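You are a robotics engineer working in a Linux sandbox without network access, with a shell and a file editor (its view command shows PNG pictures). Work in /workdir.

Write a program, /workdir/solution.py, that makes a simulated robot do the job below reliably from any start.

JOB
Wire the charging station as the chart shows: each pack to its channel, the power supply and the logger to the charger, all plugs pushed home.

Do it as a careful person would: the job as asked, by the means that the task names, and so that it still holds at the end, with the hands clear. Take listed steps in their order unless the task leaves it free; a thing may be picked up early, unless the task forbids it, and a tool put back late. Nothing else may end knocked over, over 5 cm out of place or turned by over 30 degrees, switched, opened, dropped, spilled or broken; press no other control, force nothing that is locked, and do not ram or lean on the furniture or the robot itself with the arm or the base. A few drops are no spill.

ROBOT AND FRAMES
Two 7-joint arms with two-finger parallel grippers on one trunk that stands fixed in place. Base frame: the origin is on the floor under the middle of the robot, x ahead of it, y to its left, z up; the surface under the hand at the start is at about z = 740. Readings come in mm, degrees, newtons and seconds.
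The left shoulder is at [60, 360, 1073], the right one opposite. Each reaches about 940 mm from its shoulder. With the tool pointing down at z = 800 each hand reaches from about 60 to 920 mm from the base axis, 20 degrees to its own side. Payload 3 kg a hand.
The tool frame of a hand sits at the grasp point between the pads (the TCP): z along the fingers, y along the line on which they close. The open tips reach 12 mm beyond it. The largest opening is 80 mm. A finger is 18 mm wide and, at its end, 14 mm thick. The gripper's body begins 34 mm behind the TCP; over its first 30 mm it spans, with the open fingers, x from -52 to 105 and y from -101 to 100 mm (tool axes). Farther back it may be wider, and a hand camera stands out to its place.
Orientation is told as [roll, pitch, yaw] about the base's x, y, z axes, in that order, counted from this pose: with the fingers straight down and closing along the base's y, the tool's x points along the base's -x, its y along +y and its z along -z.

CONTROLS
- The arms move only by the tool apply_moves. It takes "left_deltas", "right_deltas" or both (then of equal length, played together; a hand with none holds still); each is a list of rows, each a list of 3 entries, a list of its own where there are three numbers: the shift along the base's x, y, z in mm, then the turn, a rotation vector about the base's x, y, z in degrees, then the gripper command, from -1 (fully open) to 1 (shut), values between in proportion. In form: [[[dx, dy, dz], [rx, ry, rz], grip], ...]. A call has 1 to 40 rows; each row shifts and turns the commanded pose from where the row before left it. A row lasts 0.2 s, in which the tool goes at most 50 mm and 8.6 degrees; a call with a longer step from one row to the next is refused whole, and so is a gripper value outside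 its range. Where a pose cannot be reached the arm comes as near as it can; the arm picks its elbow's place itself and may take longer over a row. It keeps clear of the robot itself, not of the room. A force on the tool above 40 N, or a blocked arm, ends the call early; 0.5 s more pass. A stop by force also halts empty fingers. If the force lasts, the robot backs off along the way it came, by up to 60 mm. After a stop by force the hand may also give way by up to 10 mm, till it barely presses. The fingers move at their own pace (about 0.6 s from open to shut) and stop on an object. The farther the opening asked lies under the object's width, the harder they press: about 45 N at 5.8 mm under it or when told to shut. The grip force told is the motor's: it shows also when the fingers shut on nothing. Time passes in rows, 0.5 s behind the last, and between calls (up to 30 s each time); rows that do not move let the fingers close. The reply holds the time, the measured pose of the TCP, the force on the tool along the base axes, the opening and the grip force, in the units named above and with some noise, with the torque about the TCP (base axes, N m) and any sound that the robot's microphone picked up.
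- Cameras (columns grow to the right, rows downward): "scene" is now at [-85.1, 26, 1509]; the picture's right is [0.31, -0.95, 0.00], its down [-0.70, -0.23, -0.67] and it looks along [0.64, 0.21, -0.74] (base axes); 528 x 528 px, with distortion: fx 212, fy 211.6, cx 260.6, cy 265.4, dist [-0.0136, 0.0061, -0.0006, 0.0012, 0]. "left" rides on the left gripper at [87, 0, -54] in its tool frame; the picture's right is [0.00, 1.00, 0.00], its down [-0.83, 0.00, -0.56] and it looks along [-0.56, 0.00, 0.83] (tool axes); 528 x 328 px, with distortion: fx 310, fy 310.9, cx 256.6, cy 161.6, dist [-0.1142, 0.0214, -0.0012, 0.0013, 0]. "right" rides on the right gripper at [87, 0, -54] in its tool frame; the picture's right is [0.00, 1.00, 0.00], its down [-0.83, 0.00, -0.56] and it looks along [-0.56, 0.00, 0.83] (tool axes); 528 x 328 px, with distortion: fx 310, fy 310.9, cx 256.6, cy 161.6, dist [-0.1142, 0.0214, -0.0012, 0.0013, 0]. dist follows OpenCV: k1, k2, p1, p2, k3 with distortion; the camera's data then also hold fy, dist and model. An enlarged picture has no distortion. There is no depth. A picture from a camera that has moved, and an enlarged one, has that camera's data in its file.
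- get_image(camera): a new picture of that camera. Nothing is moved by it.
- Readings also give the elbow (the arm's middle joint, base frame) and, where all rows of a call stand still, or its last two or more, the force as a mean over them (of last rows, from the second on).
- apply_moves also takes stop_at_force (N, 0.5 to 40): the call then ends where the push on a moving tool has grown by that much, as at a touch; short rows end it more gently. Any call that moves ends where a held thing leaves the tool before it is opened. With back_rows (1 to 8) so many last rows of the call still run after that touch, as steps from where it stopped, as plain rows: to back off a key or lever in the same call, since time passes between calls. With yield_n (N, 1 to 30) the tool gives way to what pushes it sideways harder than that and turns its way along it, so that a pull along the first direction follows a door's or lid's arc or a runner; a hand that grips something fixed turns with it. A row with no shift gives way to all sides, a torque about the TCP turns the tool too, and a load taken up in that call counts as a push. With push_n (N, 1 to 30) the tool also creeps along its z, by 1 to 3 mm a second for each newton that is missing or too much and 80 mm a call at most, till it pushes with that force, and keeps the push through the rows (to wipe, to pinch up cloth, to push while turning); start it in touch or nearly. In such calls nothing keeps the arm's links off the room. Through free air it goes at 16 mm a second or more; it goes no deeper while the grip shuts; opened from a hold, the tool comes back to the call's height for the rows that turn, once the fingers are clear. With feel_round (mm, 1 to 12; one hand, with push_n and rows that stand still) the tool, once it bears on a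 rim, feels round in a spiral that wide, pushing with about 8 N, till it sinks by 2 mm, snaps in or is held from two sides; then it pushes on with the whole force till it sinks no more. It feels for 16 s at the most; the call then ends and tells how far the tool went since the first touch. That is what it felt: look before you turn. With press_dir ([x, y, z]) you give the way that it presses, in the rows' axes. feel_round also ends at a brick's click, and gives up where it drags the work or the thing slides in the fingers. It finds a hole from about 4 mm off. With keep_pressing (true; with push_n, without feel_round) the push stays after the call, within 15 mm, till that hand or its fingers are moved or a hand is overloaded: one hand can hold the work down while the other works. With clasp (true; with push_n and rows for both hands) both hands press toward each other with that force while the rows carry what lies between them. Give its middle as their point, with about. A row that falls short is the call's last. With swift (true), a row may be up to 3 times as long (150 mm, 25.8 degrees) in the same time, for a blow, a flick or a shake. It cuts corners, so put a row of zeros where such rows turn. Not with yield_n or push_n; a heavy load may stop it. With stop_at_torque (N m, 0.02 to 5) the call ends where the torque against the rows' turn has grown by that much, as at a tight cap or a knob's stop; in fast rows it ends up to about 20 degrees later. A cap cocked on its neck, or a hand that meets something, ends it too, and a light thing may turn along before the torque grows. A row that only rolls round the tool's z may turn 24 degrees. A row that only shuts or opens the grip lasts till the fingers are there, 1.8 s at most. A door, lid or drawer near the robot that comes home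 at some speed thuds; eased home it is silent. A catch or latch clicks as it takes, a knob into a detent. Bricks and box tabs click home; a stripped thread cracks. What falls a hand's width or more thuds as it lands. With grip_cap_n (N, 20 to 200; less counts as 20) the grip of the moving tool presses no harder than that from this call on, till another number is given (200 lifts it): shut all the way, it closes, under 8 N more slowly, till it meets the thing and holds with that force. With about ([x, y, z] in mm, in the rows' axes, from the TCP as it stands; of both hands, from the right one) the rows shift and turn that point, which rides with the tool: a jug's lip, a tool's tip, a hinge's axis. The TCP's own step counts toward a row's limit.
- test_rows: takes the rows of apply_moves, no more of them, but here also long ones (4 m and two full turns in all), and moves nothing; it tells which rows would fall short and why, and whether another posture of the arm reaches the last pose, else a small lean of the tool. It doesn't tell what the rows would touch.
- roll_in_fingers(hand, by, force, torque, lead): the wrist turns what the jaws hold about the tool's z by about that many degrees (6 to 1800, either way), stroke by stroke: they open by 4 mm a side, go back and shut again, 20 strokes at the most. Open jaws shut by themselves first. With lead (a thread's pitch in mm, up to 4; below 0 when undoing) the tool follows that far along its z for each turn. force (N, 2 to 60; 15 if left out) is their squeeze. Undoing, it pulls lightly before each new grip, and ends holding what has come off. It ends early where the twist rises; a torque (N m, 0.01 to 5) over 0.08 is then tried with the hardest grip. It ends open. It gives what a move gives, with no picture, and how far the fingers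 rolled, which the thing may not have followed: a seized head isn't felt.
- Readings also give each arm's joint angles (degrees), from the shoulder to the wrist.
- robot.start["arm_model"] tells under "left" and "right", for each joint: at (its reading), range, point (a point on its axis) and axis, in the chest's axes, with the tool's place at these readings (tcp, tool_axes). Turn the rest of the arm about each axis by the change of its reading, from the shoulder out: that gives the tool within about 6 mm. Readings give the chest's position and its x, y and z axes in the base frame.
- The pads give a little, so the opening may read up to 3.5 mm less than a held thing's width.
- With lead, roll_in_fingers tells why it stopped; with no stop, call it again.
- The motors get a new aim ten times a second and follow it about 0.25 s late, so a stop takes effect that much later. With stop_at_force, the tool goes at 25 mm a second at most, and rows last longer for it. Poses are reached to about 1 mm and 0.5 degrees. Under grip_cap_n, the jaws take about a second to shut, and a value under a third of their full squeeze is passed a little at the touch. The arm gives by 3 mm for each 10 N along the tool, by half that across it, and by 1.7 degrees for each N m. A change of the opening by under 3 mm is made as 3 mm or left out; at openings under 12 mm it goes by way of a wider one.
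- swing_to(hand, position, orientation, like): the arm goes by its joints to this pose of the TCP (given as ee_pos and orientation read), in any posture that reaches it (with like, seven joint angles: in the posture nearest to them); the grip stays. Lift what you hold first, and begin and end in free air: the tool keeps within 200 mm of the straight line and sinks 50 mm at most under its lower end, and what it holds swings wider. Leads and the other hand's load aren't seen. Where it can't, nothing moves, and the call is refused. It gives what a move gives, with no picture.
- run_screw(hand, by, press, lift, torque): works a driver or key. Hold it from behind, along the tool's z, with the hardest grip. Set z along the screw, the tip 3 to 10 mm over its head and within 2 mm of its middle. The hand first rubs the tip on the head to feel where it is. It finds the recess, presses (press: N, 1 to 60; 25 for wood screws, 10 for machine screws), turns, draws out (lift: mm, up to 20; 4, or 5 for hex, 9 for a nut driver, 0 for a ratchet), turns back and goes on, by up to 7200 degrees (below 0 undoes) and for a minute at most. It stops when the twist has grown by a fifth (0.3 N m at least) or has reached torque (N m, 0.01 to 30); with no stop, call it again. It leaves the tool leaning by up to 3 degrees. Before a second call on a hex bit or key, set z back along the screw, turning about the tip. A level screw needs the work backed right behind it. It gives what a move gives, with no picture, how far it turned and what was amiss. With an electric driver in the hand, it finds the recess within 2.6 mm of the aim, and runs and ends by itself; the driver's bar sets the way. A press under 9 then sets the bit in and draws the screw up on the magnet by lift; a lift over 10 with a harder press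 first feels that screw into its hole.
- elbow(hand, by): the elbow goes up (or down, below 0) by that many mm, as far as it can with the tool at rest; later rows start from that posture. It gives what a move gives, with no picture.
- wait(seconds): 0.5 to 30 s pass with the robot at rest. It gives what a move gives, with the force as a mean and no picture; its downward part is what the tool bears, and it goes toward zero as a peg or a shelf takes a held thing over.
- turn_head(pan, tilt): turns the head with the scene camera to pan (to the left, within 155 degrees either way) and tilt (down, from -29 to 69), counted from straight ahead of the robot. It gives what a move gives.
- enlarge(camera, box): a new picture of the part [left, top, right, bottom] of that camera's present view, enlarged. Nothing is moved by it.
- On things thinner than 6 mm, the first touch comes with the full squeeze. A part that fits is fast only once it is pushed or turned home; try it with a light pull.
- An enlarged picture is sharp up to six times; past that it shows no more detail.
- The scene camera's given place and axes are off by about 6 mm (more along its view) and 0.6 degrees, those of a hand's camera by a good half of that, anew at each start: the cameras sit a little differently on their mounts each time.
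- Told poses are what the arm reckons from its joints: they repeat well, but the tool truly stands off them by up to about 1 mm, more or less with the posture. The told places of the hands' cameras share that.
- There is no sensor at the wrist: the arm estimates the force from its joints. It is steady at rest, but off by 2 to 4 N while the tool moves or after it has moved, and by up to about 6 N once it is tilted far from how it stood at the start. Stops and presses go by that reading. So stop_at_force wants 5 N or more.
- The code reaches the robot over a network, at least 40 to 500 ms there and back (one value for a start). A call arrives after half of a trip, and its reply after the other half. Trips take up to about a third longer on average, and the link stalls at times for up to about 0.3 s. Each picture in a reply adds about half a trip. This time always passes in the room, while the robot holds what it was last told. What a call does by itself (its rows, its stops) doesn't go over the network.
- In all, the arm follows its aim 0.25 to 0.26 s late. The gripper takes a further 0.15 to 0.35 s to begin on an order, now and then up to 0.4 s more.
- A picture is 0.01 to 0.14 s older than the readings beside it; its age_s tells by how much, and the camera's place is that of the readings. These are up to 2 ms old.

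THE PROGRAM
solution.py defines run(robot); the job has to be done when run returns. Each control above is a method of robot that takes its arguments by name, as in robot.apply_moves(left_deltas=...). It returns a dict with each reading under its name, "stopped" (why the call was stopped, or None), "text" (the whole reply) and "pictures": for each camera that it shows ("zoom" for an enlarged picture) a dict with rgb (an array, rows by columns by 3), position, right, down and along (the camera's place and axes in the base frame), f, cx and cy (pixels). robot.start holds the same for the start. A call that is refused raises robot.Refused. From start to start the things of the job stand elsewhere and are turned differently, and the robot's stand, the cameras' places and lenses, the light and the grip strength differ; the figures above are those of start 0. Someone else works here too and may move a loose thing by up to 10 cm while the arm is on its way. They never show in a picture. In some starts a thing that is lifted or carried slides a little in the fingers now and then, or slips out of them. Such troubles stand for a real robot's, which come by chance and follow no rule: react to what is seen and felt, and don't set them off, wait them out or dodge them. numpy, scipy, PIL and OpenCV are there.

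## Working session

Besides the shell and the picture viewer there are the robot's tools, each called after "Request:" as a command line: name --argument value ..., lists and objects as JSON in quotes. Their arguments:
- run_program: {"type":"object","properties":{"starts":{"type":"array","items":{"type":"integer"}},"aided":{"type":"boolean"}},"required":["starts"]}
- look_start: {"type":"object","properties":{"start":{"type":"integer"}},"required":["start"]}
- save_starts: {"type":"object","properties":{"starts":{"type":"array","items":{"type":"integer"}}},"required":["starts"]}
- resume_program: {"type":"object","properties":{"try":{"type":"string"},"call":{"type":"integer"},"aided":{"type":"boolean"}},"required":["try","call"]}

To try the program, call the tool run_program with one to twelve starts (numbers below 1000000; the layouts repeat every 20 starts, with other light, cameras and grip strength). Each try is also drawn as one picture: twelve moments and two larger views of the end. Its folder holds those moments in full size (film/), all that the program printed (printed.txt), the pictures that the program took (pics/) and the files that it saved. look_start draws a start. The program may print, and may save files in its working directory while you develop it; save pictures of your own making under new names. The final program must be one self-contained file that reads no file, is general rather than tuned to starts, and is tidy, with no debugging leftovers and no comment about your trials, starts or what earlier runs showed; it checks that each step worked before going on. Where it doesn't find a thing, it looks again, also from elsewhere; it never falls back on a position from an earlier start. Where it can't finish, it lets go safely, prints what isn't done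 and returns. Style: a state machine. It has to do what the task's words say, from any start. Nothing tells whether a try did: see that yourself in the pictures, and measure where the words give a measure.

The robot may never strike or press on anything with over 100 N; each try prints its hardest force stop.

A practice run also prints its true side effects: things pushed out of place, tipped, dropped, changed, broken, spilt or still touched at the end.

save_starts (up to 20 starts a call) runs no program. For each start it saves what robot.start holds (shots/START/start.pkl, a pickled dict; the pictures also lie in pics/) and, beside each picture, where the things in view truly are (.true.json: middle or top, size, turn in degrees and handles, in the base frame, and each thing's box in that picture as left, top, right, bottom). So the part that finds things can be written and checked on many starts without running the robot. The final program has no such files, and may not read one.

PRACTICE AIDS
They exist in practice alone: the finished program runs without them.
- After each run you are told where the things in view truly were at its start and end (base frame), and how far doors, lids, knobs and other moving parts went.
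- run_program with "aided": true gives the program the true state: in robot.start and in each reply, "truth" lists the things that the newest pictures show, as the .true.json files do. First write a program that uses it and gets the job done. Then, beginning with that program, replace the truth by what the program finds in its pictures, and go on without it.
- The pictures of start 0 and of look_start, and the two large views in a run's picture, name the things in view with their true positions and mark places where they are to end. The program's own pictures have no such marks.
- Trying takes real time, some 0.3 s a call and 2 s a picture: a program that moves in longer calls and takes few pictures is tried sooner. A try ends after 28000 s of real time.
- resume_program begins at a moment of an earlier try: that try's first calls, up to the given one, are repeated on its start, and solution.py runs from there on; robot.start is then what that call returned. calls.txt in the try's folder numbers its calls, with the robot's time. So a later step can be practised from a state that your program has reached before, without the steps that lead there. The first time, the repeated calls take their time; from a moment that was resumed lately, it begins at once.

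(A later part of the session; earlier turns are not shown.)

```bash
cd /workdir; ls; wc -l src/*; cat build.sh; cat src/a_geometry.py src/b_station.py
```

```text
ba0.py
ba1.py
build.sh
dev.py
dump.py
exp_head.py
footer.py
geo.py
m1.py
m2.py
old
pics
runs
shots
solution.py
src
start0
t1.py
t2.py
t3.py
t4.py
t5.py
t6.py
t7.py
t8.py
tmp
tools_m.py
x_relay.py
  187 src/a_geometry.py
  128 src/b_station.py
  269 src/c_leads.py
  169 src/d_model.py
  259 src/e_plan.py
  114 src/f_robot.py
  368 src/g_job.py
 1494 total
#!/bin/bash
# build.sh dev|final [extra]
cd /workdir
if [ "$1" = final ]; then cat src/*.py > solution.py; else cat src/*.py footer.py $2 > solution.py; fi
python3 -c "import ast;ast.parse(open('solution.py').read())" && wc -l solution.py
"""Wire the charging station as its chart shows.

All planning is done in the station's frame: the origin lies on the table under
the middle of the row of sockets, x runs into the sockets, y to the left, z up.
Lengths are in mm, angles in degrees.
"""
import copy
import enum
import itertools

import cv2
import numpy as np
from scipy import ndimage
from scipy.optimize import least_squares
from scipy.spatial.transform import Rotation

# --------------------------------------------------------------------------
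# Shapes of the equipment
# --------------------------------------------------------------------------
TABLE_Z = 740.0
SOCKET_Z = 32.0
SOCKET_Y = np.array([295, 225, 165, 100, 60, 20, -20, -60, -100, -165, -225, -295.0])
SOCKET_KIND = ['black', 'yellow', 'yellow', 'black', 'yellow', 'yellow',
               'yellow', 'yellow', 'white', 'yellow', 'yellow', 'white']
SOCKET_NAMES = ['the power supply', 'the outer left pack', 'the inner left pack', 'DC IN', 'channel 1', 'channel 2',
                'channel 3', 'channel 4', 'LOG', 'the inner right pack', 'the outer right pack', 'the logger']
SUPPLY, DC_IN, LOG, LOGGER = 0, 3, 8, 11
PACKS = (1, 2, 9, 10)
CHANNELS = (4, 5, 6, 7)
PACK_HUES = {'orange': 22, 'green': 125, 'blue': 215, 'purple': 272}
HOLE = {'yellow': (15.0, 7.9), 'white': (13.4, 5.7), 'black': (6.6, 6.6)}
# Blocks of the station: front x, middle y, half width, top z.
STATION_BLOCKS = ([(-6, 0, 331, 8), (0, 0, 124, 76)]
                  + [(0, SOCKET_Y[k], 22, 55) for k in PACKS]
                  + [(0, SOCKET_Y[k], 27, 64) for k in (SUPPLY, LOGGER)])
TABLE_FRONT, TABLE_LEFT = -335.0, 398.0
# Along a plug from its middle: rear of the body, shoulder, tip; then its width.
PLUG_SIZE = {'yellow': (-17.0, 9.0, 17.0, 17.0), 'white': (-17.5, 8.5, 17.5, 17.0), 'black': (-18.0, 8.0, 18.0, 12.0)}
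LEAST_OUTLINE = {'yellow': 25, 'white': 15, 'black': 5}
PLUG_HEIGHT, RELIEF = 12.0, 7.0
CORD_COLOUR = {'yellow': 'red', 'white': 'white', 'black': 'black'}
CORD_RADIUS, CORD_LENGTH = 2.0, 403.0
CHART_CORNERS = ((180, 330, 100), (180, -330, 330))

# A hand's frame sits at its grasp point: x ahead, y along the closing line, z up the fingers.
PAD_CORNER = (-9.0, 9.1, -9.45)
FINGER_TIP = 12.0
SHOULDER = {'left': np.array([60, 360, 1073.0]), 'right': np.array([60, -360, 1073.0])}
PARKING = {'left': (460, 570, 1030), 'right': (440, -420, 1030)}
TILT = 15.0
CARRY_Z = 62.0


# --------------------------------------------------------------------------
# Geometry
# --------------------------------------------------------------------------
def turn(yaw=0.0, pitch=0.0, roll=0.0):
    """Rotation by roll about x, then pitch about y, then yaw about z."""
    a, b, c = np.radians([yaw, pitch, roll])
    ca, sa, cb, sb, cc, sc = np.cos(a), np.sin(a), np.cos(b), np.sin(b), np.cos(c), np.sin(c)
    return np.array([[ca * cb, ca * sb * sc - sa * cc, ca * sb * cc + sa * sc],
                     [sa * cb, sa * sb * sc + ca * cc, sa * sb * cc - ca * sc],
                     [-sb, cb * sc, cb * cc]])


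def wrap(angle):
    return (angle + 180) % 360 - 180


def norm(v):
    return np.linalg.norm(v, axis=-1)


def grid(*axes):
    return np.array(list(itertools.product(*axes)), float)


def ramp(x, zero, one):
    return np.clip((x - zero) / (one - zero), 0, 1)


class Pose:
    """Place and axes of one frame in another."""

    def __init__(self, pos, axes):
        self.pos, self.axes = np.array(pos, float), axes

    def __call__(self, points):
        return np.asarray(points, float) @ self.axes.T + self.pos

    def __matmul__(self, other):
        return Pose(self(other.pos), self.axes @ other.axes)

    def inverse(self):
        return Pose(-self.pos @ self.axes, self.axes.T)

    def shifted(self, shift):
        return Pose(self.pos + shift, self.axes)

    @property
    def yaw(self):
        return np.degrees(np.arctan2(self.axes[1, 0], self.axes[0, 0]))

    @property
    def pitch(self):
        return -np.degrees(np.arcsin(np.clip(self.axes[2, 0], -1, 1)))


def small_pose(x):
    return Pose(x[:3], Rotation.from_rotvec(np.radians(x[3:6])).as_matrix())


def level_pose(x):
    return Pose(x[:3], turn(x[3]))


def socket_place(k):
    return np.array([0.0, SOCKET_Y[k], SOCKET_Z])


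def seated_pose(k):
    return Pose(socket_place(k) - [PLUG_SIZE[SOCKET_KIND[k]][1], 0, 0], np.eye(3))


def sample(image, uv):
    """Values of an image at pixel places; 0 outside it."""
    uv = np.asarray(uv)
    return ndimage.map_coordinates(image, [uv[..., 1], uv[..., 0]], order=1, cval=0.0)


class View:
    """A picture with the pose and lens of its camera."""

    def __init__(self, picture):
        self.rgb = picture['rgb']
        u, _, vt = np.linalg.svd(np.array([picture[k] for k in ('right', 'down', 'along')], float).T)
        self.camera = Pose(picture['position'], u @ vt)
        self.f = np.array([picture['f'], picture.get('fy', picture['f'])], float)
        self.centre = np.array([picture['cx'], picture['cy']], float)
        self.dist = picture.get('dist', [0.0] * 5)

    def seen_from(self, frame, mount=None):
        """The same view told in another frame, with a correction of the camera's mount."""
        view = copy.copy(self)
        view.camera = frame.inverse() @ (self.camera @ mount if mount else self.camera)
        return view

    def project(self, points):
        c = (np.asarray(points, float) - self.camera.pos) @ self.camera.axes
        depth = np.maximum(c[..., 2], 1e-3)
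        x, y = np.clip(c[..., 0] / depth, -3, 3), np.clip(c[..., 1] / depth, -3, 3)
        k1, k2, p1, p2, k3 = self.dist
        r = x * x + y * y
        gain = 1 + r * (k1 + r * (k2 + r * k3))
        return self.centre + self.f * np.stack([x * gain + 2 * p1 * x * y + p2 * (r + 2 * x * x),
                                                y * gain + p1 * (r + 2 * y * y) + 2 * p2 * x * y], -1)

    def margin(self, points):
        """Pixels from the picture's border, below 0 outside it."""
        uv = self.project(points)
        return np.minimum(uv, np.array(self.rgb.shape[1::-1]) - 1 - uv).min(-1)

    def colours(self, points):
        uv = self.project(points).astype(np.float32)
        return cv2.remap(self.rgb, uv[..., 0], uv[..., 1], cv2.INTER_CUBIC).astype(np.float32)

    def box(self, points):
        uv = self.project(points)
        size = self.rgb.shape[1::-1]
        return [int(x) for x in (*np.clip(uv.min(0), 0, size), *np.clip(uv.max(0) + 1, 0, size))]

    def box_round(self, point, radius):
        half = radius * self.f[0] / ((point - self.camera.pos) @ self.camera.axes[:, 2])
        uv, size = self.project(point), self.rgb.shape[1::-1]
        return [int(x) for x in (*np.clip(uv - half, 0, size), *np.clip(uv + half, 0, size))]


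def plane_points(origin, across, down, across_range, down_range, step):
    a, b = np.meshgrid(np.arange(*across_range, step), np.arange(*down_range, step))
    return np.asarray(origin, float) + a[..., None] * np.array(across) + b[..., None] * np.array(down)


def sub_pixel(profile, i):
    a, b, c = profile[i - 1:i + 2]
    return i + 0.5 * (a - c) / min(a - 2 * b + c, -1e-9)


# --------------------------------------------------------------------------
# Seeing the station and its chart
# --------------------------------------------------------------------------
def pack_colours(rgb):
    """How much each pixel has of each pack colour."""
    hsv = cv2.cvtColor((np.asarray(rgb, np.float32) + 4) / 259, cv2.COLOR_RGB2HSV)
    strong = ramp(hsv[..., 1], 0.3, 0.55)
    return [strong * ramp(abs(wrap(hsv[..., 0] - hue)), *((19, 11) if name == 'orange' else (36, 22)))
            for name, hue in PACK_HUES.items()]


def pack_scores(view, places):
    """Match of each pack's front with each colour, for station places (x, y, yaw)."""
    face = grid([0], [-16, 0, 16], [-14, 13])
    spots = np.vstack([face, grid([0], [-15, 15], [0]), grid([0], [-4, 0, 4], [0]), grid([-8], [-14, 0, 14], [-31])])
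    weights = np.r_[[1 / 8] * 8, [-0.4 / 3] * 6]
    local = spots + np.array([socket_place(k) for k in PACKS])[:, None]
    cos, sin = (f(np.radians(places[:, 2]))[:, None, None] for f in (np.cos, np.sin))
    uv = view.project(np.stack([places[:, 0, None, None] + cos * local[..., 0] - sin * local[..., 1],
                                places[:, 1, None, None] + sin * local[..., 0] + cos * local[..., 1],
                                TABLE_Z + local[..., 2] + 0 * cos], -1))
    return np.stack([sample(colour, uv) @ weights for colour in pack_colours(view.rgb)], -1)


def search_station(view, places, steps):
    """Best of the given station places, refined; with the score of each pack and colour."""
    for step in (*steps, None):
        scores = np.concatenate([pack_scores(view, part) for part in np.array_split(places, len(places) // 8000 + 1)])
        total = np.max([scores[:, range(4), order].sum(1) for order in itertools.permutations(range(4))], 0)
        best = total.argmax()
        if step is None:
            x, y, yaw = places[best]
            return level_pose([x, y, TABLE_Z, yaw]), scores[best]
        places = places[best] + grid(*[np.arange(-4, 5)] * 3) * step


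def find_socket(view, k, reach):
    """Pixel place of a socket's middle, sought within reach of where it should be."""
    width, height = HOLE[SOCKET_KIND[k]]
    place = socket_place(k)
    blur = max(0.35, 0.9 * norm(place - view.camera.pos) / view.f[0])
    step = blur / 2.5
    half = np.array([width, height]) / 2 + 0.3 + 3 * blur
    n = (half / step).astype(int)
    a, b = np.meshgrid(*(np.arange(-m, m + 1) * step for m in n))
    outside = np.hypot(a, b) - width / 2 if width == height else np.maximum(abs(a) - width / 2, abs(b) - height / 2)
    rim, hole = (np.exp(-((outside - at) / blur) ** 2) for at in (blur - 0.05, -blur - 0.35))
    points = plane_points(place, [0, 1, 0], [0, 0, 1], *((-h - reach, h + reach) for h in half), step)
    if view.margin(points[::len(points) - 1, ::points.shape[1] - 1]).min() < 0:
        return None
    match = cv2.matchTemplate(np.log(view.colours(points).max(2) + 8) + np.log(view.colours(points).min(2) + 8),
                              (rim / rim.sum() - hole / hole.sum()).astype(np.float32), cv2.TM_CCORR)
    j, i = np.unravel_index(match.argmax(), match.shape)
    if match[j, i] < 0.7 or not (0 < i < match.shape[1] - 1 and 0 < j < match.shape[0] - 1):
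        return None
    return view.project(points[n[1], n[0]] + step * np.array([0, sub_pixel(match[j], i), sub_pixel(match[:, i], j)]))


def find_pad(view, side, opening):
    """The rear outer corner of a finger's pad: its point in the hand's frame and its pixel, or None."""
    corner = np.array([PAD_CORNER[0], side * (opening / 2 + PAD_CORNER[1]), PAD_CORNER[2]])
    points = plane_points(corner, [0, side, 0], [0, 0, -1], (-14, 11), (-17, 10), 0.1)
    grey = cv2.GaussianBlur(np.maximum(view.colours(points), 0).mean(2), (0, 0), 2)
    pattern = np.zeros((100, 70), np.float32)
    pattern[:80, :50], pattern[:80, 50:], pattern[80:, :50] = -1 / 4000, 0.5 / 1600, 0.5 / 1000
    match = cv2.matchTemplate(np.log(grey + 5), pattern, cv2.TM_CCORR)
    j, i = np.add(np.unravel_index(match.argmax(), match.shape), (80, 50))
    edges = (np.diff(grey[j - 80:j - 20, i - 15:i + 15].mean(0)), np.diff(grey[j - 15:j + 15, i - 50:i - 10].mean(1)))
    if match.max() < 0.8 or any(edge.argmax() in (0, len(edge) - 1) for edge in edges):
        return None
    across, down = (0.1 * (sub_pixel(edge, edge.argmax()) - 14.5) for edge in edges)
    return corner, view.project(points[j, i] + [0, side * across, -down])


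def fit_station(views, frame, spread, pads=(), reaches=(8, 3)):
    """Fit the station's frame and the camera's mount to the sockets (and finger pads) in view.

    spread: how far the mount may be off (mm, degrees). pads: (view, hand pose, point, pixel).
    Returns the frame, the mount and the sightings (view, socket, pixel) that agree with them.
    """
    def misses(x, sightings):
        station, mount = level_pose(x[6:]), small_pose(x)
        marks = [(view.seen_from(station, mount), socket_place(k), uv) for view, k, uv in sightings]
        marks += [(view.seen_from(hand, mount), point, uv) for view, hand, point, uv in pads]
        return np.array([(view.project(point) - uv) * norm(point - view.camera.pos) / view.f
                         for view, point, uv in marks]).reshape(-1, 2)

    def residuals(x, sightings):
        return np.r_[misses(x, sightings).ravel() / noise, x[:3] / spread[0], x[3:6] / spread[1], (x[8] - TABLE_Z) / 3]

    noise = 0.07 * spread[0]
    x = np.r_[np.zeros(6), frame.pos, frame.yaw]
    for reach in reaches:
        sightings = [(view, k, find_socket(view.seen_from(level_pose(x[6:]), small_pose(x)), k, reach))
                     for view in views for k in range(len(SOCKET_Y))]
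        sightings = [s for s in sightings if s[2] is not None]
        x = least_squares(residuals, x, loss='soft_l1', args=(sightings,)).x
        x = least_squares(residuals, x, loss='cauchy', args=(sightings,)).x
    agree = [s for s, miss in zip(sightings, norm(misses(x, sightings))) if miss < 5 * noise]
    return level_pose(x[6:]), small_pose(x), agree


def read_chart(view):
    """Pack colours in the order of the channels that their drawn wires run to, or None."""
    (x, left, low), (_, right, high) = CHART_CORNERS
    rgb = view.colours(plane_points([x, left, high], [0, -1, 0], [0, 0, -1], (0, left - right), (0, high - low), 1.0))
    rgb = np.maximum(rgb, 0)
    paper = np.median(rgb[rgb.min(2) > np.percentile(rgb.min(2), 75)], 0)
    rgb = np.minimum(rgb / paper, 1.3) * 190
    legs = {}
    for name, colour in zip(PACK_HUES, pack_colours(rgb)):
        mask = ((colour > 0.2) & (rgb.max(2) - rgb.min(2) > 35)).astype(np.uint8)
        parts, count = ndimage.label(cv2.dilate(mask, np.ones((7, 11), np.uint8)))
        if count == 0:
            return None
        drawing = (parts == 1 + np.argmax(ndimage.sum(mask, parts, range(1, count + 1)))) & (mask > 0)
        heights = drawing.sum(0)
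        columns = np.nonzero(heights > 14)[0]
        if len(columns) < 10:
            return None
        far = columns[abs(columns - np.median(columns)) > 35]
        if len(far) == 0 or np.ptp(far) > 14:
            return None
        legs[name] = np.median(far)
    gaps = np.diff(sorted(legs.values()))
    return sorted(legs, key=legs.get) if gaps.min() > 0.6 * gaps.max() else None
```

```bash
cd /workdir; cat src/c_leads.py
```

```text
# --------------------------------------------------------------------------
# Seeing plugs and cords
# --------------------------------------------------------------------------
STRIDE = 4.0


def distance_to(mask):
    return cv2.distanceTransform((~mask).astype(np.uint8), cv2.DIST_L2, 5)


def colour_classes(rgb, on_wood, blur):
    """Share of each lead colour in each pixel, judged against the wood around it."""
    rgb = np.maximum(cv2.GaussianBlur(np.asarray(rgb, np.float32), (0, 0), 0.5), 0) + 3
    r, g, b = np.moveaxis(rgb, -1, 0)
    redness, yellowness = 1 - g / r, 1 - b / g
    wood = on_wood & (yellowness > 0.13) & (yellowness < 0.5) & (redness > 0) & (redness < 0.27) & (r > 35)
    typical = np.median(rgb[wood], 0) if wood.sum() > 50 else np.array([130.0, 110.0, 75.0])
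    wood = (wood & (b / r < 1.12 * typical[2] / typical[0])).astype(np.float32)
    local = ((cv2.GaussianBlur(rgb * wood[..., None], (0, 0), blur) + 0.01 * typical)
             / (cv2.GaussianBlur(wood, (0, 0), blur) + 0.01)[..., None])
    light = r / local[..., 0]
    black = ramp(light, 0.55, 0.25)
    yellow = ramp(yellowness - 1 + typical[2] / typical[1], 0.12, 0.36) * ramp(redness, 0.55, 0.42) * ramp(light, 0.3, 0.45)
    red = ramp(redness, 0.28, 0.55) * ramp(yellowness, 0.7, 0.5) * ramp(light, 0.15, 0.3)
    white = ramp(b / r * local[..., 0] / local[..., 2], 1.06, 1.28) * ramp(light, 0.45, 0.7)
    return {'yellow': yellow, 'red': red, 'white': white, 'black': black * (1 - red)}


def bar_surface(rear, front, width, height, squareness, spacing):
    """Middles and outward area vectors of patches that cover a rounded bar along x."""
    half = np.array([front - rear, width, height]) / 2
    middles, areas = [], []
    for axis, side in itertools.product(range(3), (-1, 1)):
        ticks = [[side] if k == axis else np.linspace(-1, 1, max(2, round(2 * half[k] / spacing)) + 1) for k in range(3)]
        p = np.stack(np.meshgrid(*ticks, indexing='ij'), -1).squeeze(axis)
        section = (abs(p[..., 1]) ** squareness + abs(p[..., 2]) ** squareness) ** (1 / squareness)
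        p = half * p / ((abs(p[..., 0]) ** 20 + section ** 20) ** (1 / 20))[..., None]
        middle = (p[1:, 1:] + p[:-1, :-1] + p[1:, :-1] + p[:-1, 1:]).reshape(-1, 3) / 4
        area = np.cross(p[1:, 1:] - p[:-1, :-1], p[1:, :-1] - p[:-1, 1:]).reshape(-1, 3) / 2
        middles.append(middle + [(rear + front) / 2, 0, 0])
        areas.append(area * np.sign((area * middle).sum(1))[:, None])
    return np.vstack(middles), np.vstack(areas)


def plug_parts(kind, spacing):
    """Surfaces of a plug as (colour, weight, middles, areas); the body comes first."""
    rear, shoulder, tip, width = PLUG_SIZE[kind]
    parts = [(kind, 1.0, (rear, shoulder, width, PLUG_HEIGHT, 2 if kind == 'black' else 14)),
             ('black', 1.0, (rear - RELIEF, rear, 7, 7, 2)),
             (CORD_COLOUR[kind], 1.5, (rear - RELIEF - 12, rear - RELIEF, 4, 4, 2))]
    if kind == 'yellow':
        parts.append((kind, 0.6, (shoulder, tip, 14, 7, 14)))
    return [(colour, weight, *bar_surface(*bar, spacing)) for colour, weight, bar in parts]


def cover(view, field, middles, areas, places, axes):
    """Sum of a field over the outline of a surface, for many poses; and the outline's area."""
    points = middles @ axes.transpose(0, 2, 1) + places[:, None]
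    sight = view.camera.pos - points
    distance = norm(sight)
    facing = np.maximum((areas @ axes.transpose(0, 2, 1) * sight).sum(-1), 0) / distance
    facing *= (norm(view.camera.pos - places.mean(0)) / distance) ** 2
    return (sample(field, view.project(points)) * facing).sum(1), facing.sum(1)


def climb(score, start, steps, rounds):
    """Maximise a function of many parameter rows at once, by ever finer patterns."""
    best, steps = np.array(start, float), np.array(steps, float)
    pattern = grid(*[(0, -1, 1)] * len(best))
    for _ in range(rounds):
        for _ in range(8):
            values = score(best + pattern * steps)
            if values.argmax() == 0:
                break
            best = best + pattern[values.argmax()] * steps
        steps /= 2
    return best, values.max()


class TableMap:
    """The table top as seen from one place, laid out flat and sorted into colours."""

    def __init__(self, views, x_range, y_range, step):
        self.camera, self.step = views[0].camera, step
        self.corner = np.array([x_range[1], y_range[1], CORD_RADIUS])
        points = plane_points(self.corner, [0, -1, 0], [-1, 0, 0], (0, np.ptp(y_range)), (0, np.ptp(x_range)), step)
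        margins = np.array([view.margin(points) for view in views])
        self.rgb = np.choose(margins.argmax(0)[..., None], [view.colours(points) for view in views])
        x, y = points[..., 0], points[..., 1]
        seen = margins.max(0) > 1
        station = (x > -7.5) & (abs(y) < 345)
        table = seen & ~station & (x > TABLE_FRONT) & (y < TABLE_LEFT)
        self.classes = colour_classes(self.rgb, table, 10 / step)
        foreign = np.where(table, sum(self.classes.values()) + (self.rgb[..., 1] > self.rgb[..., 0] + 15) > 0.3, ~station)
        foreign |= distance_to(foreign) * step < 1.5
        self.bulky = table & (distance_to((distance_to(~foreign) * step > 21) & ~station) * step < 28) & foreign
        table &= ~self.bulky
        for colour, where in (('yellow', seen & (x < 2)), ('red', seen & (x < 12)), ('white', table), ('black', table)):
            self.classes[colour] = self.classes[colour] * where * ~self.bulky
        self.bare = table * np.clip(1 - sum(self.classes.values()), 0, 1)

    def project(self, points):
        sight = np.asarray(points, float) - self.camera.pos
        flat = self.camera.pos[:2] + sight[..., :2] * ((CORD_RADIUS - self.camera.pos[2]) / sight[..., 2])[..., None]
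        return (self.corner[:2] - flat)[..., ::-1] / self.step

    def place(self, uv, z):
        """The point at height z that shows at a pixel."""
        flat = self.corner[:2] - np.asarray(uv, float)[..., ::-1] * self.step
        share = (self.camera.pos[2] - np.asarray(z, float)) / (self.camera.pos[2] - CORD_RADIUS)
        xy = self.camera.pos[:2] + (flat - self.camera.pos[:2]) * share[..., None]
        return np.concatenate([xy, np.broadcast_to(z, xy.shape[:-1])[..., None]], -1)

    def outline(self, points, grow=0.0):
        mask = np.zeros(self.bare.shape, np.uint8)
        cv2.fillConvexPoly(mask, cv2.convexHull(np.round(self.project(points)).astype(np.int32)), 1)
        size = 2 * int(grow / self.step) + 1
        return cv2.dilate(mask, np.ones((size, size), np.uint8)) > 0

    def fields(self, kind, spacing, taken=None):
        """Evidence for and against each part of a plug of this kind, pixel by pixel."""
        fields = {}
        for colour in {kind, 'black', CORD_COLOUR[kind]}:
            others = sum(share for name, share in self.classes.items() if name != colour)
            field = self.classes[colour] - self.bare - 0.25 * others
            if taken is not None:
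                field = np.where(taken, -0.5, field)
            fields[colour] = cv2.GaussianBlur(field.astype(np.float32), (0, 0), 0.45 * spacing / self.step)
        return fields

    def fit_plug(self, kind, fields, spacing, starts):
        """Best pose of a plug lying flat, from rows of (x, y, heading); with the share that shows."""
        parts = plug_parts(kind, spacing)

        def covers(rows, chosen):
            places = np.c_[rows[:, :2], np.full(len(rows), PLUG_HEIGHT / 2)]
            axes = np.array([turn(heading) for heading in rows[:, 2]])
            return [(weight, *cover(self, fields[colour], middles, areas, places, axes))
                    for colour, weight, middles, areas in chosen]

        def score(rows):
            return sum(weight * total for weight, total, _ in covers(rows, parts))

        values = score(starts)
        first = starts[values.argmax()]
        other = abs(wrap(starts[:, 2] - first[2])) > 50
        seeds = [first] + ([starts[other][values[other].argmax()]] if other.any() else [])
        best, _ = max((climb(score, seed, (2, 2, 8), 4) for seed in seeds), key=lambda result: result[1])
        sums = covers(best[None], parts)
        quality = sum(w * total[0] for w, total, _ in sums) / sum(w * area[0] for w, _, area in sums)
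        return level_pose([best[0], best[1], PLUG_HEIGHT / 2, wrap(best[2])]), quality

    def find_plugs(self, kind, known):
        """All loose plugs of a kind as (pose, quality), the clearest first.

        Where a plug is known to have lain, a part of it showing is enough.
        """
        taken = np.zeros(self.bare.shape, bool)
        found = []
        for _ in range(14):
            blobs = cv2.GaussianBlur((self.classes[kind] * ~taken).astype(np.float32), (0, 0), 6 / self.step)
            if blobs.max() < 0.42:
                break
            x, y, _ = self.place(np.unravel_index(blobs.argmax(), blobs.shape)[::-1], PLUG_HEIGHT / 2)
            starts = np.array([(*((x, y, 0) + turn(heading) @ (along, across, 0))[:2], heading)
                               for heading, along, across in grid(range(0, 360, 20), (-2, 4, 10), (-3, 0, 3))])
            pose, quality = self.fit_plug(kind, self.fields(kind, 3.0, taken), 3.0, starts)
            if quality > 0.3:
                found.append((pose, quality))
                taken |= self.outline(pose(plug_corners(kind)))
            else:
                taken |= self.outline(grid((x - 4, x + 4), (y - 4, y + 4), [PLUG_HEIGHT / 2]))
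        for old in known:
            if all(norm(pose.pos - old.pos) > 13 for pose, _ in found):
                starts = [*old.pos[:2], old.yaw] + grid(*[range(-9, 10, 3)] * 2, (-15, 0, 15))
                pose, quality = self.fit_plug(kind, self.fields(kind, 3.0), 3.0, starts)
                if quality > 0.15 and all(norm(other.pos - pose.pos) > 13 for other, _ in found):
                    found.append((pose, quality))
        return sorted(found, key=lambda plug: -plug[1])

    def centre_on_cord(self, kind, pose):
        """The sideways shift that brings a hand's pose over the nearest cord of this kind, or None."""
        across = np.arange(-9, 9.1, 0.5)
        flat = Pose([*pose.pos[:2], CORD_RADIUS + 0.5], turn(pose.yaw))
        share = sample(self.classes[CORD_COLOUR[kind]], self.project(flat(grid(range(-4, 5), across, [0]))))
        profile = ndimage.gaussian_filter1d(share.reshape(9, -1).mean(0), 3)
        best = np.argmax(profile - 0.02 * abs(across))
        return across[best] * flat.axes[:, 1] if profile[best] > 0.35 else None

    def follow_cord(self, kind, poses):
        """Follow the cord from the first of these plugs.

        Returns the pixel path of its first stretch, and (cost, pixel path) of a cord to each other plug.
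        """
        own = cv2.GaussianBlur(self.classes[CORD_COLOUR[kind]].astype(np.float32), (0, 0), 1.0 / self.step)
        toll = (1 - ramp(own, 0.1, 0.85)) * (0.45 + 1.3 * self.bare)
        tails = np.array([pose([[PLUG_SIZE[kind][0] - RELIEF - back, 0, 0] for back in (2, 8)]) for pose in poses])
        droop = tails[:, 0, 2] - PLUG_HEIGHT / 2
        tails = self.project(tails)
        outward = np.arctan2(*(tails[:, 1] - tails[:, 0]).T[::-1])
        bends = np.radians([-32, -20, -12, -6, -2.5, 0, 2.5, 6, 12, 20, 32])
        starts = grid((-2, 0, 2), (-2, 0, 2), (-0.25, 0, 0.25))
        uv, angle, cost = tails[0, 0] + starts[:, :2] / self.step, outward[0] + starts[:, 2], 0.1 * norm(starts)
        history, best = [(uv, None)], [(np.inf, 0, 0)] * len(poses)
        for n in range(1, int((CORD_LENGTH + droop[0] + droop.max() + 50) / STRIDE)):
            parent = np.repeat(np.arange(len(cost)), len(bends))
            bend = np.tile(bends, len(cost))
            angle = angle[parent] + bend
            uv = uv[parent] + STRIDE / self.step * np.c_[np.cos(angle), np.sin(angle)]
            cost = cost[parent] + 0.45 + sample(toll - 0.45, uv) + 9 * bend ** 2
            order = np.argsort(cost)
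            cells = np.round(np.c_[uv[order] * self.step / 2.5, angle[order] / 0.2]).astype(np.int64)
            keep = order[np.sort(np.unique(cells @ [1 << 40, 1 << 20, 1], return_index=True)[1])[:600]]
            uv, angle, cost = uv[keep], angle[keep], cost[keep]
            history.append((uv, parent[keep]))
            for k in range(1, len(poses)):
                excess = (n + 1) * STRIDE - CORD_LENGTH - droop[0] - droop[k]
                total = (cost + (excess / (18 + 0.25 * (droop[0] + droop[k]))) ** 2
                         + 0.35 * self.step * norm(uv - tails[k, 0]) + 3 * (1 + np.cos(angle - outward[k])))
                best[k] = min(best[k], (total.min(), n, total.argmin()))

        def path(n, i):
            points = []
            for places, parents in history[n::-1]:
                points.append(places[i])
                i = None if parents is None else parents[i]
            return np.array(points[::-1])

        return path(45, 0)[:36], [(total, path(n, i)) for total, n, i in best[1:]]


def plug_corners(kind):
    rear, shoulder, tip, width = PLUG_SIZE[kind]
    return np.vstack([grid((rear, shoulder), (-width / 2, width / 2), (-PLUG_HEIGHT / 2, PLUG_HEIGHT / 2)),
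                      grid([tip], (1.5 - width / 2, width / 2 - 1.5), (-3, 3))])


def gauge_plug(view, kind, expected):
    """Pose in the hand's frame of the plug between the fingers, and how clearly its outline shows."""
    rgb = np.maximum(cv2.GaussianBlur(view.rgb.astype(np.float32), (0, 0), 1.0), 0) + 3
    r, g, b = np.moveaxis(rgb, -1, 0)
    if kind == 'yellow':
        share = ramp(1 - b / g, 0.35, 0.6) * ramp(g / r, 0.45, 0.58) * ramp(g / r, 1.15, 1.0)
        share *= ramp(g / np.percentile(g[share >= min(share.max(), 0.9)], 70), 0.35, 0.6)
    elif kind == 'white':
        share = ramp(b / r, 0.66, 0.82) * ramp(g / np.percentile(g, 80), 0.3, 0.5)
    else:
        share = ramp(np.log(r / np.percentile(r, 85)), -0.7, -1.5)
    scale = view.f[0] / norm(view.camera.pos - expected.pos)
    best = np.array([*expected.pos, expected.pitch])
    prior = best.copy()
    for blur, steps in ((1.3, (1.5, 0.5, 1, 4)), (0.5, (0.6, 0.3, 0.4, 1.5))):
        parts = plug_parts(kind, 1.5 * blur)[:2 if kind == 'black' else 1]
        field = -2.5 * blur * scale ** 2 * ndimage.gaussian_laplace(share, blur * scale)

        def edge_length(rows):
            axes = np.array([turn(0, pitch) for pitch in rows[:, 3]])
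            return sum(cover(view, field, middles, areas, rows[:, :3], axes)[0] for _, _, middles, areas in parts)

        def score(rows):
            return edge_length(rows) - (((rows - prior) / (4, 1, 4, 10)) ** 2).sum(1)

        if blur > 1:
            starts = prior + grid(range(-6, 7, 3), [0], range(-8, 9, 2), range(-24, 25, 6))
            best = starts[score(starts).argmax()]
        best, _ = climb(score, best, steps, 3)
    return Pose(best[:3], turn(0, best[3])), edge_length(best[None])[0]
```

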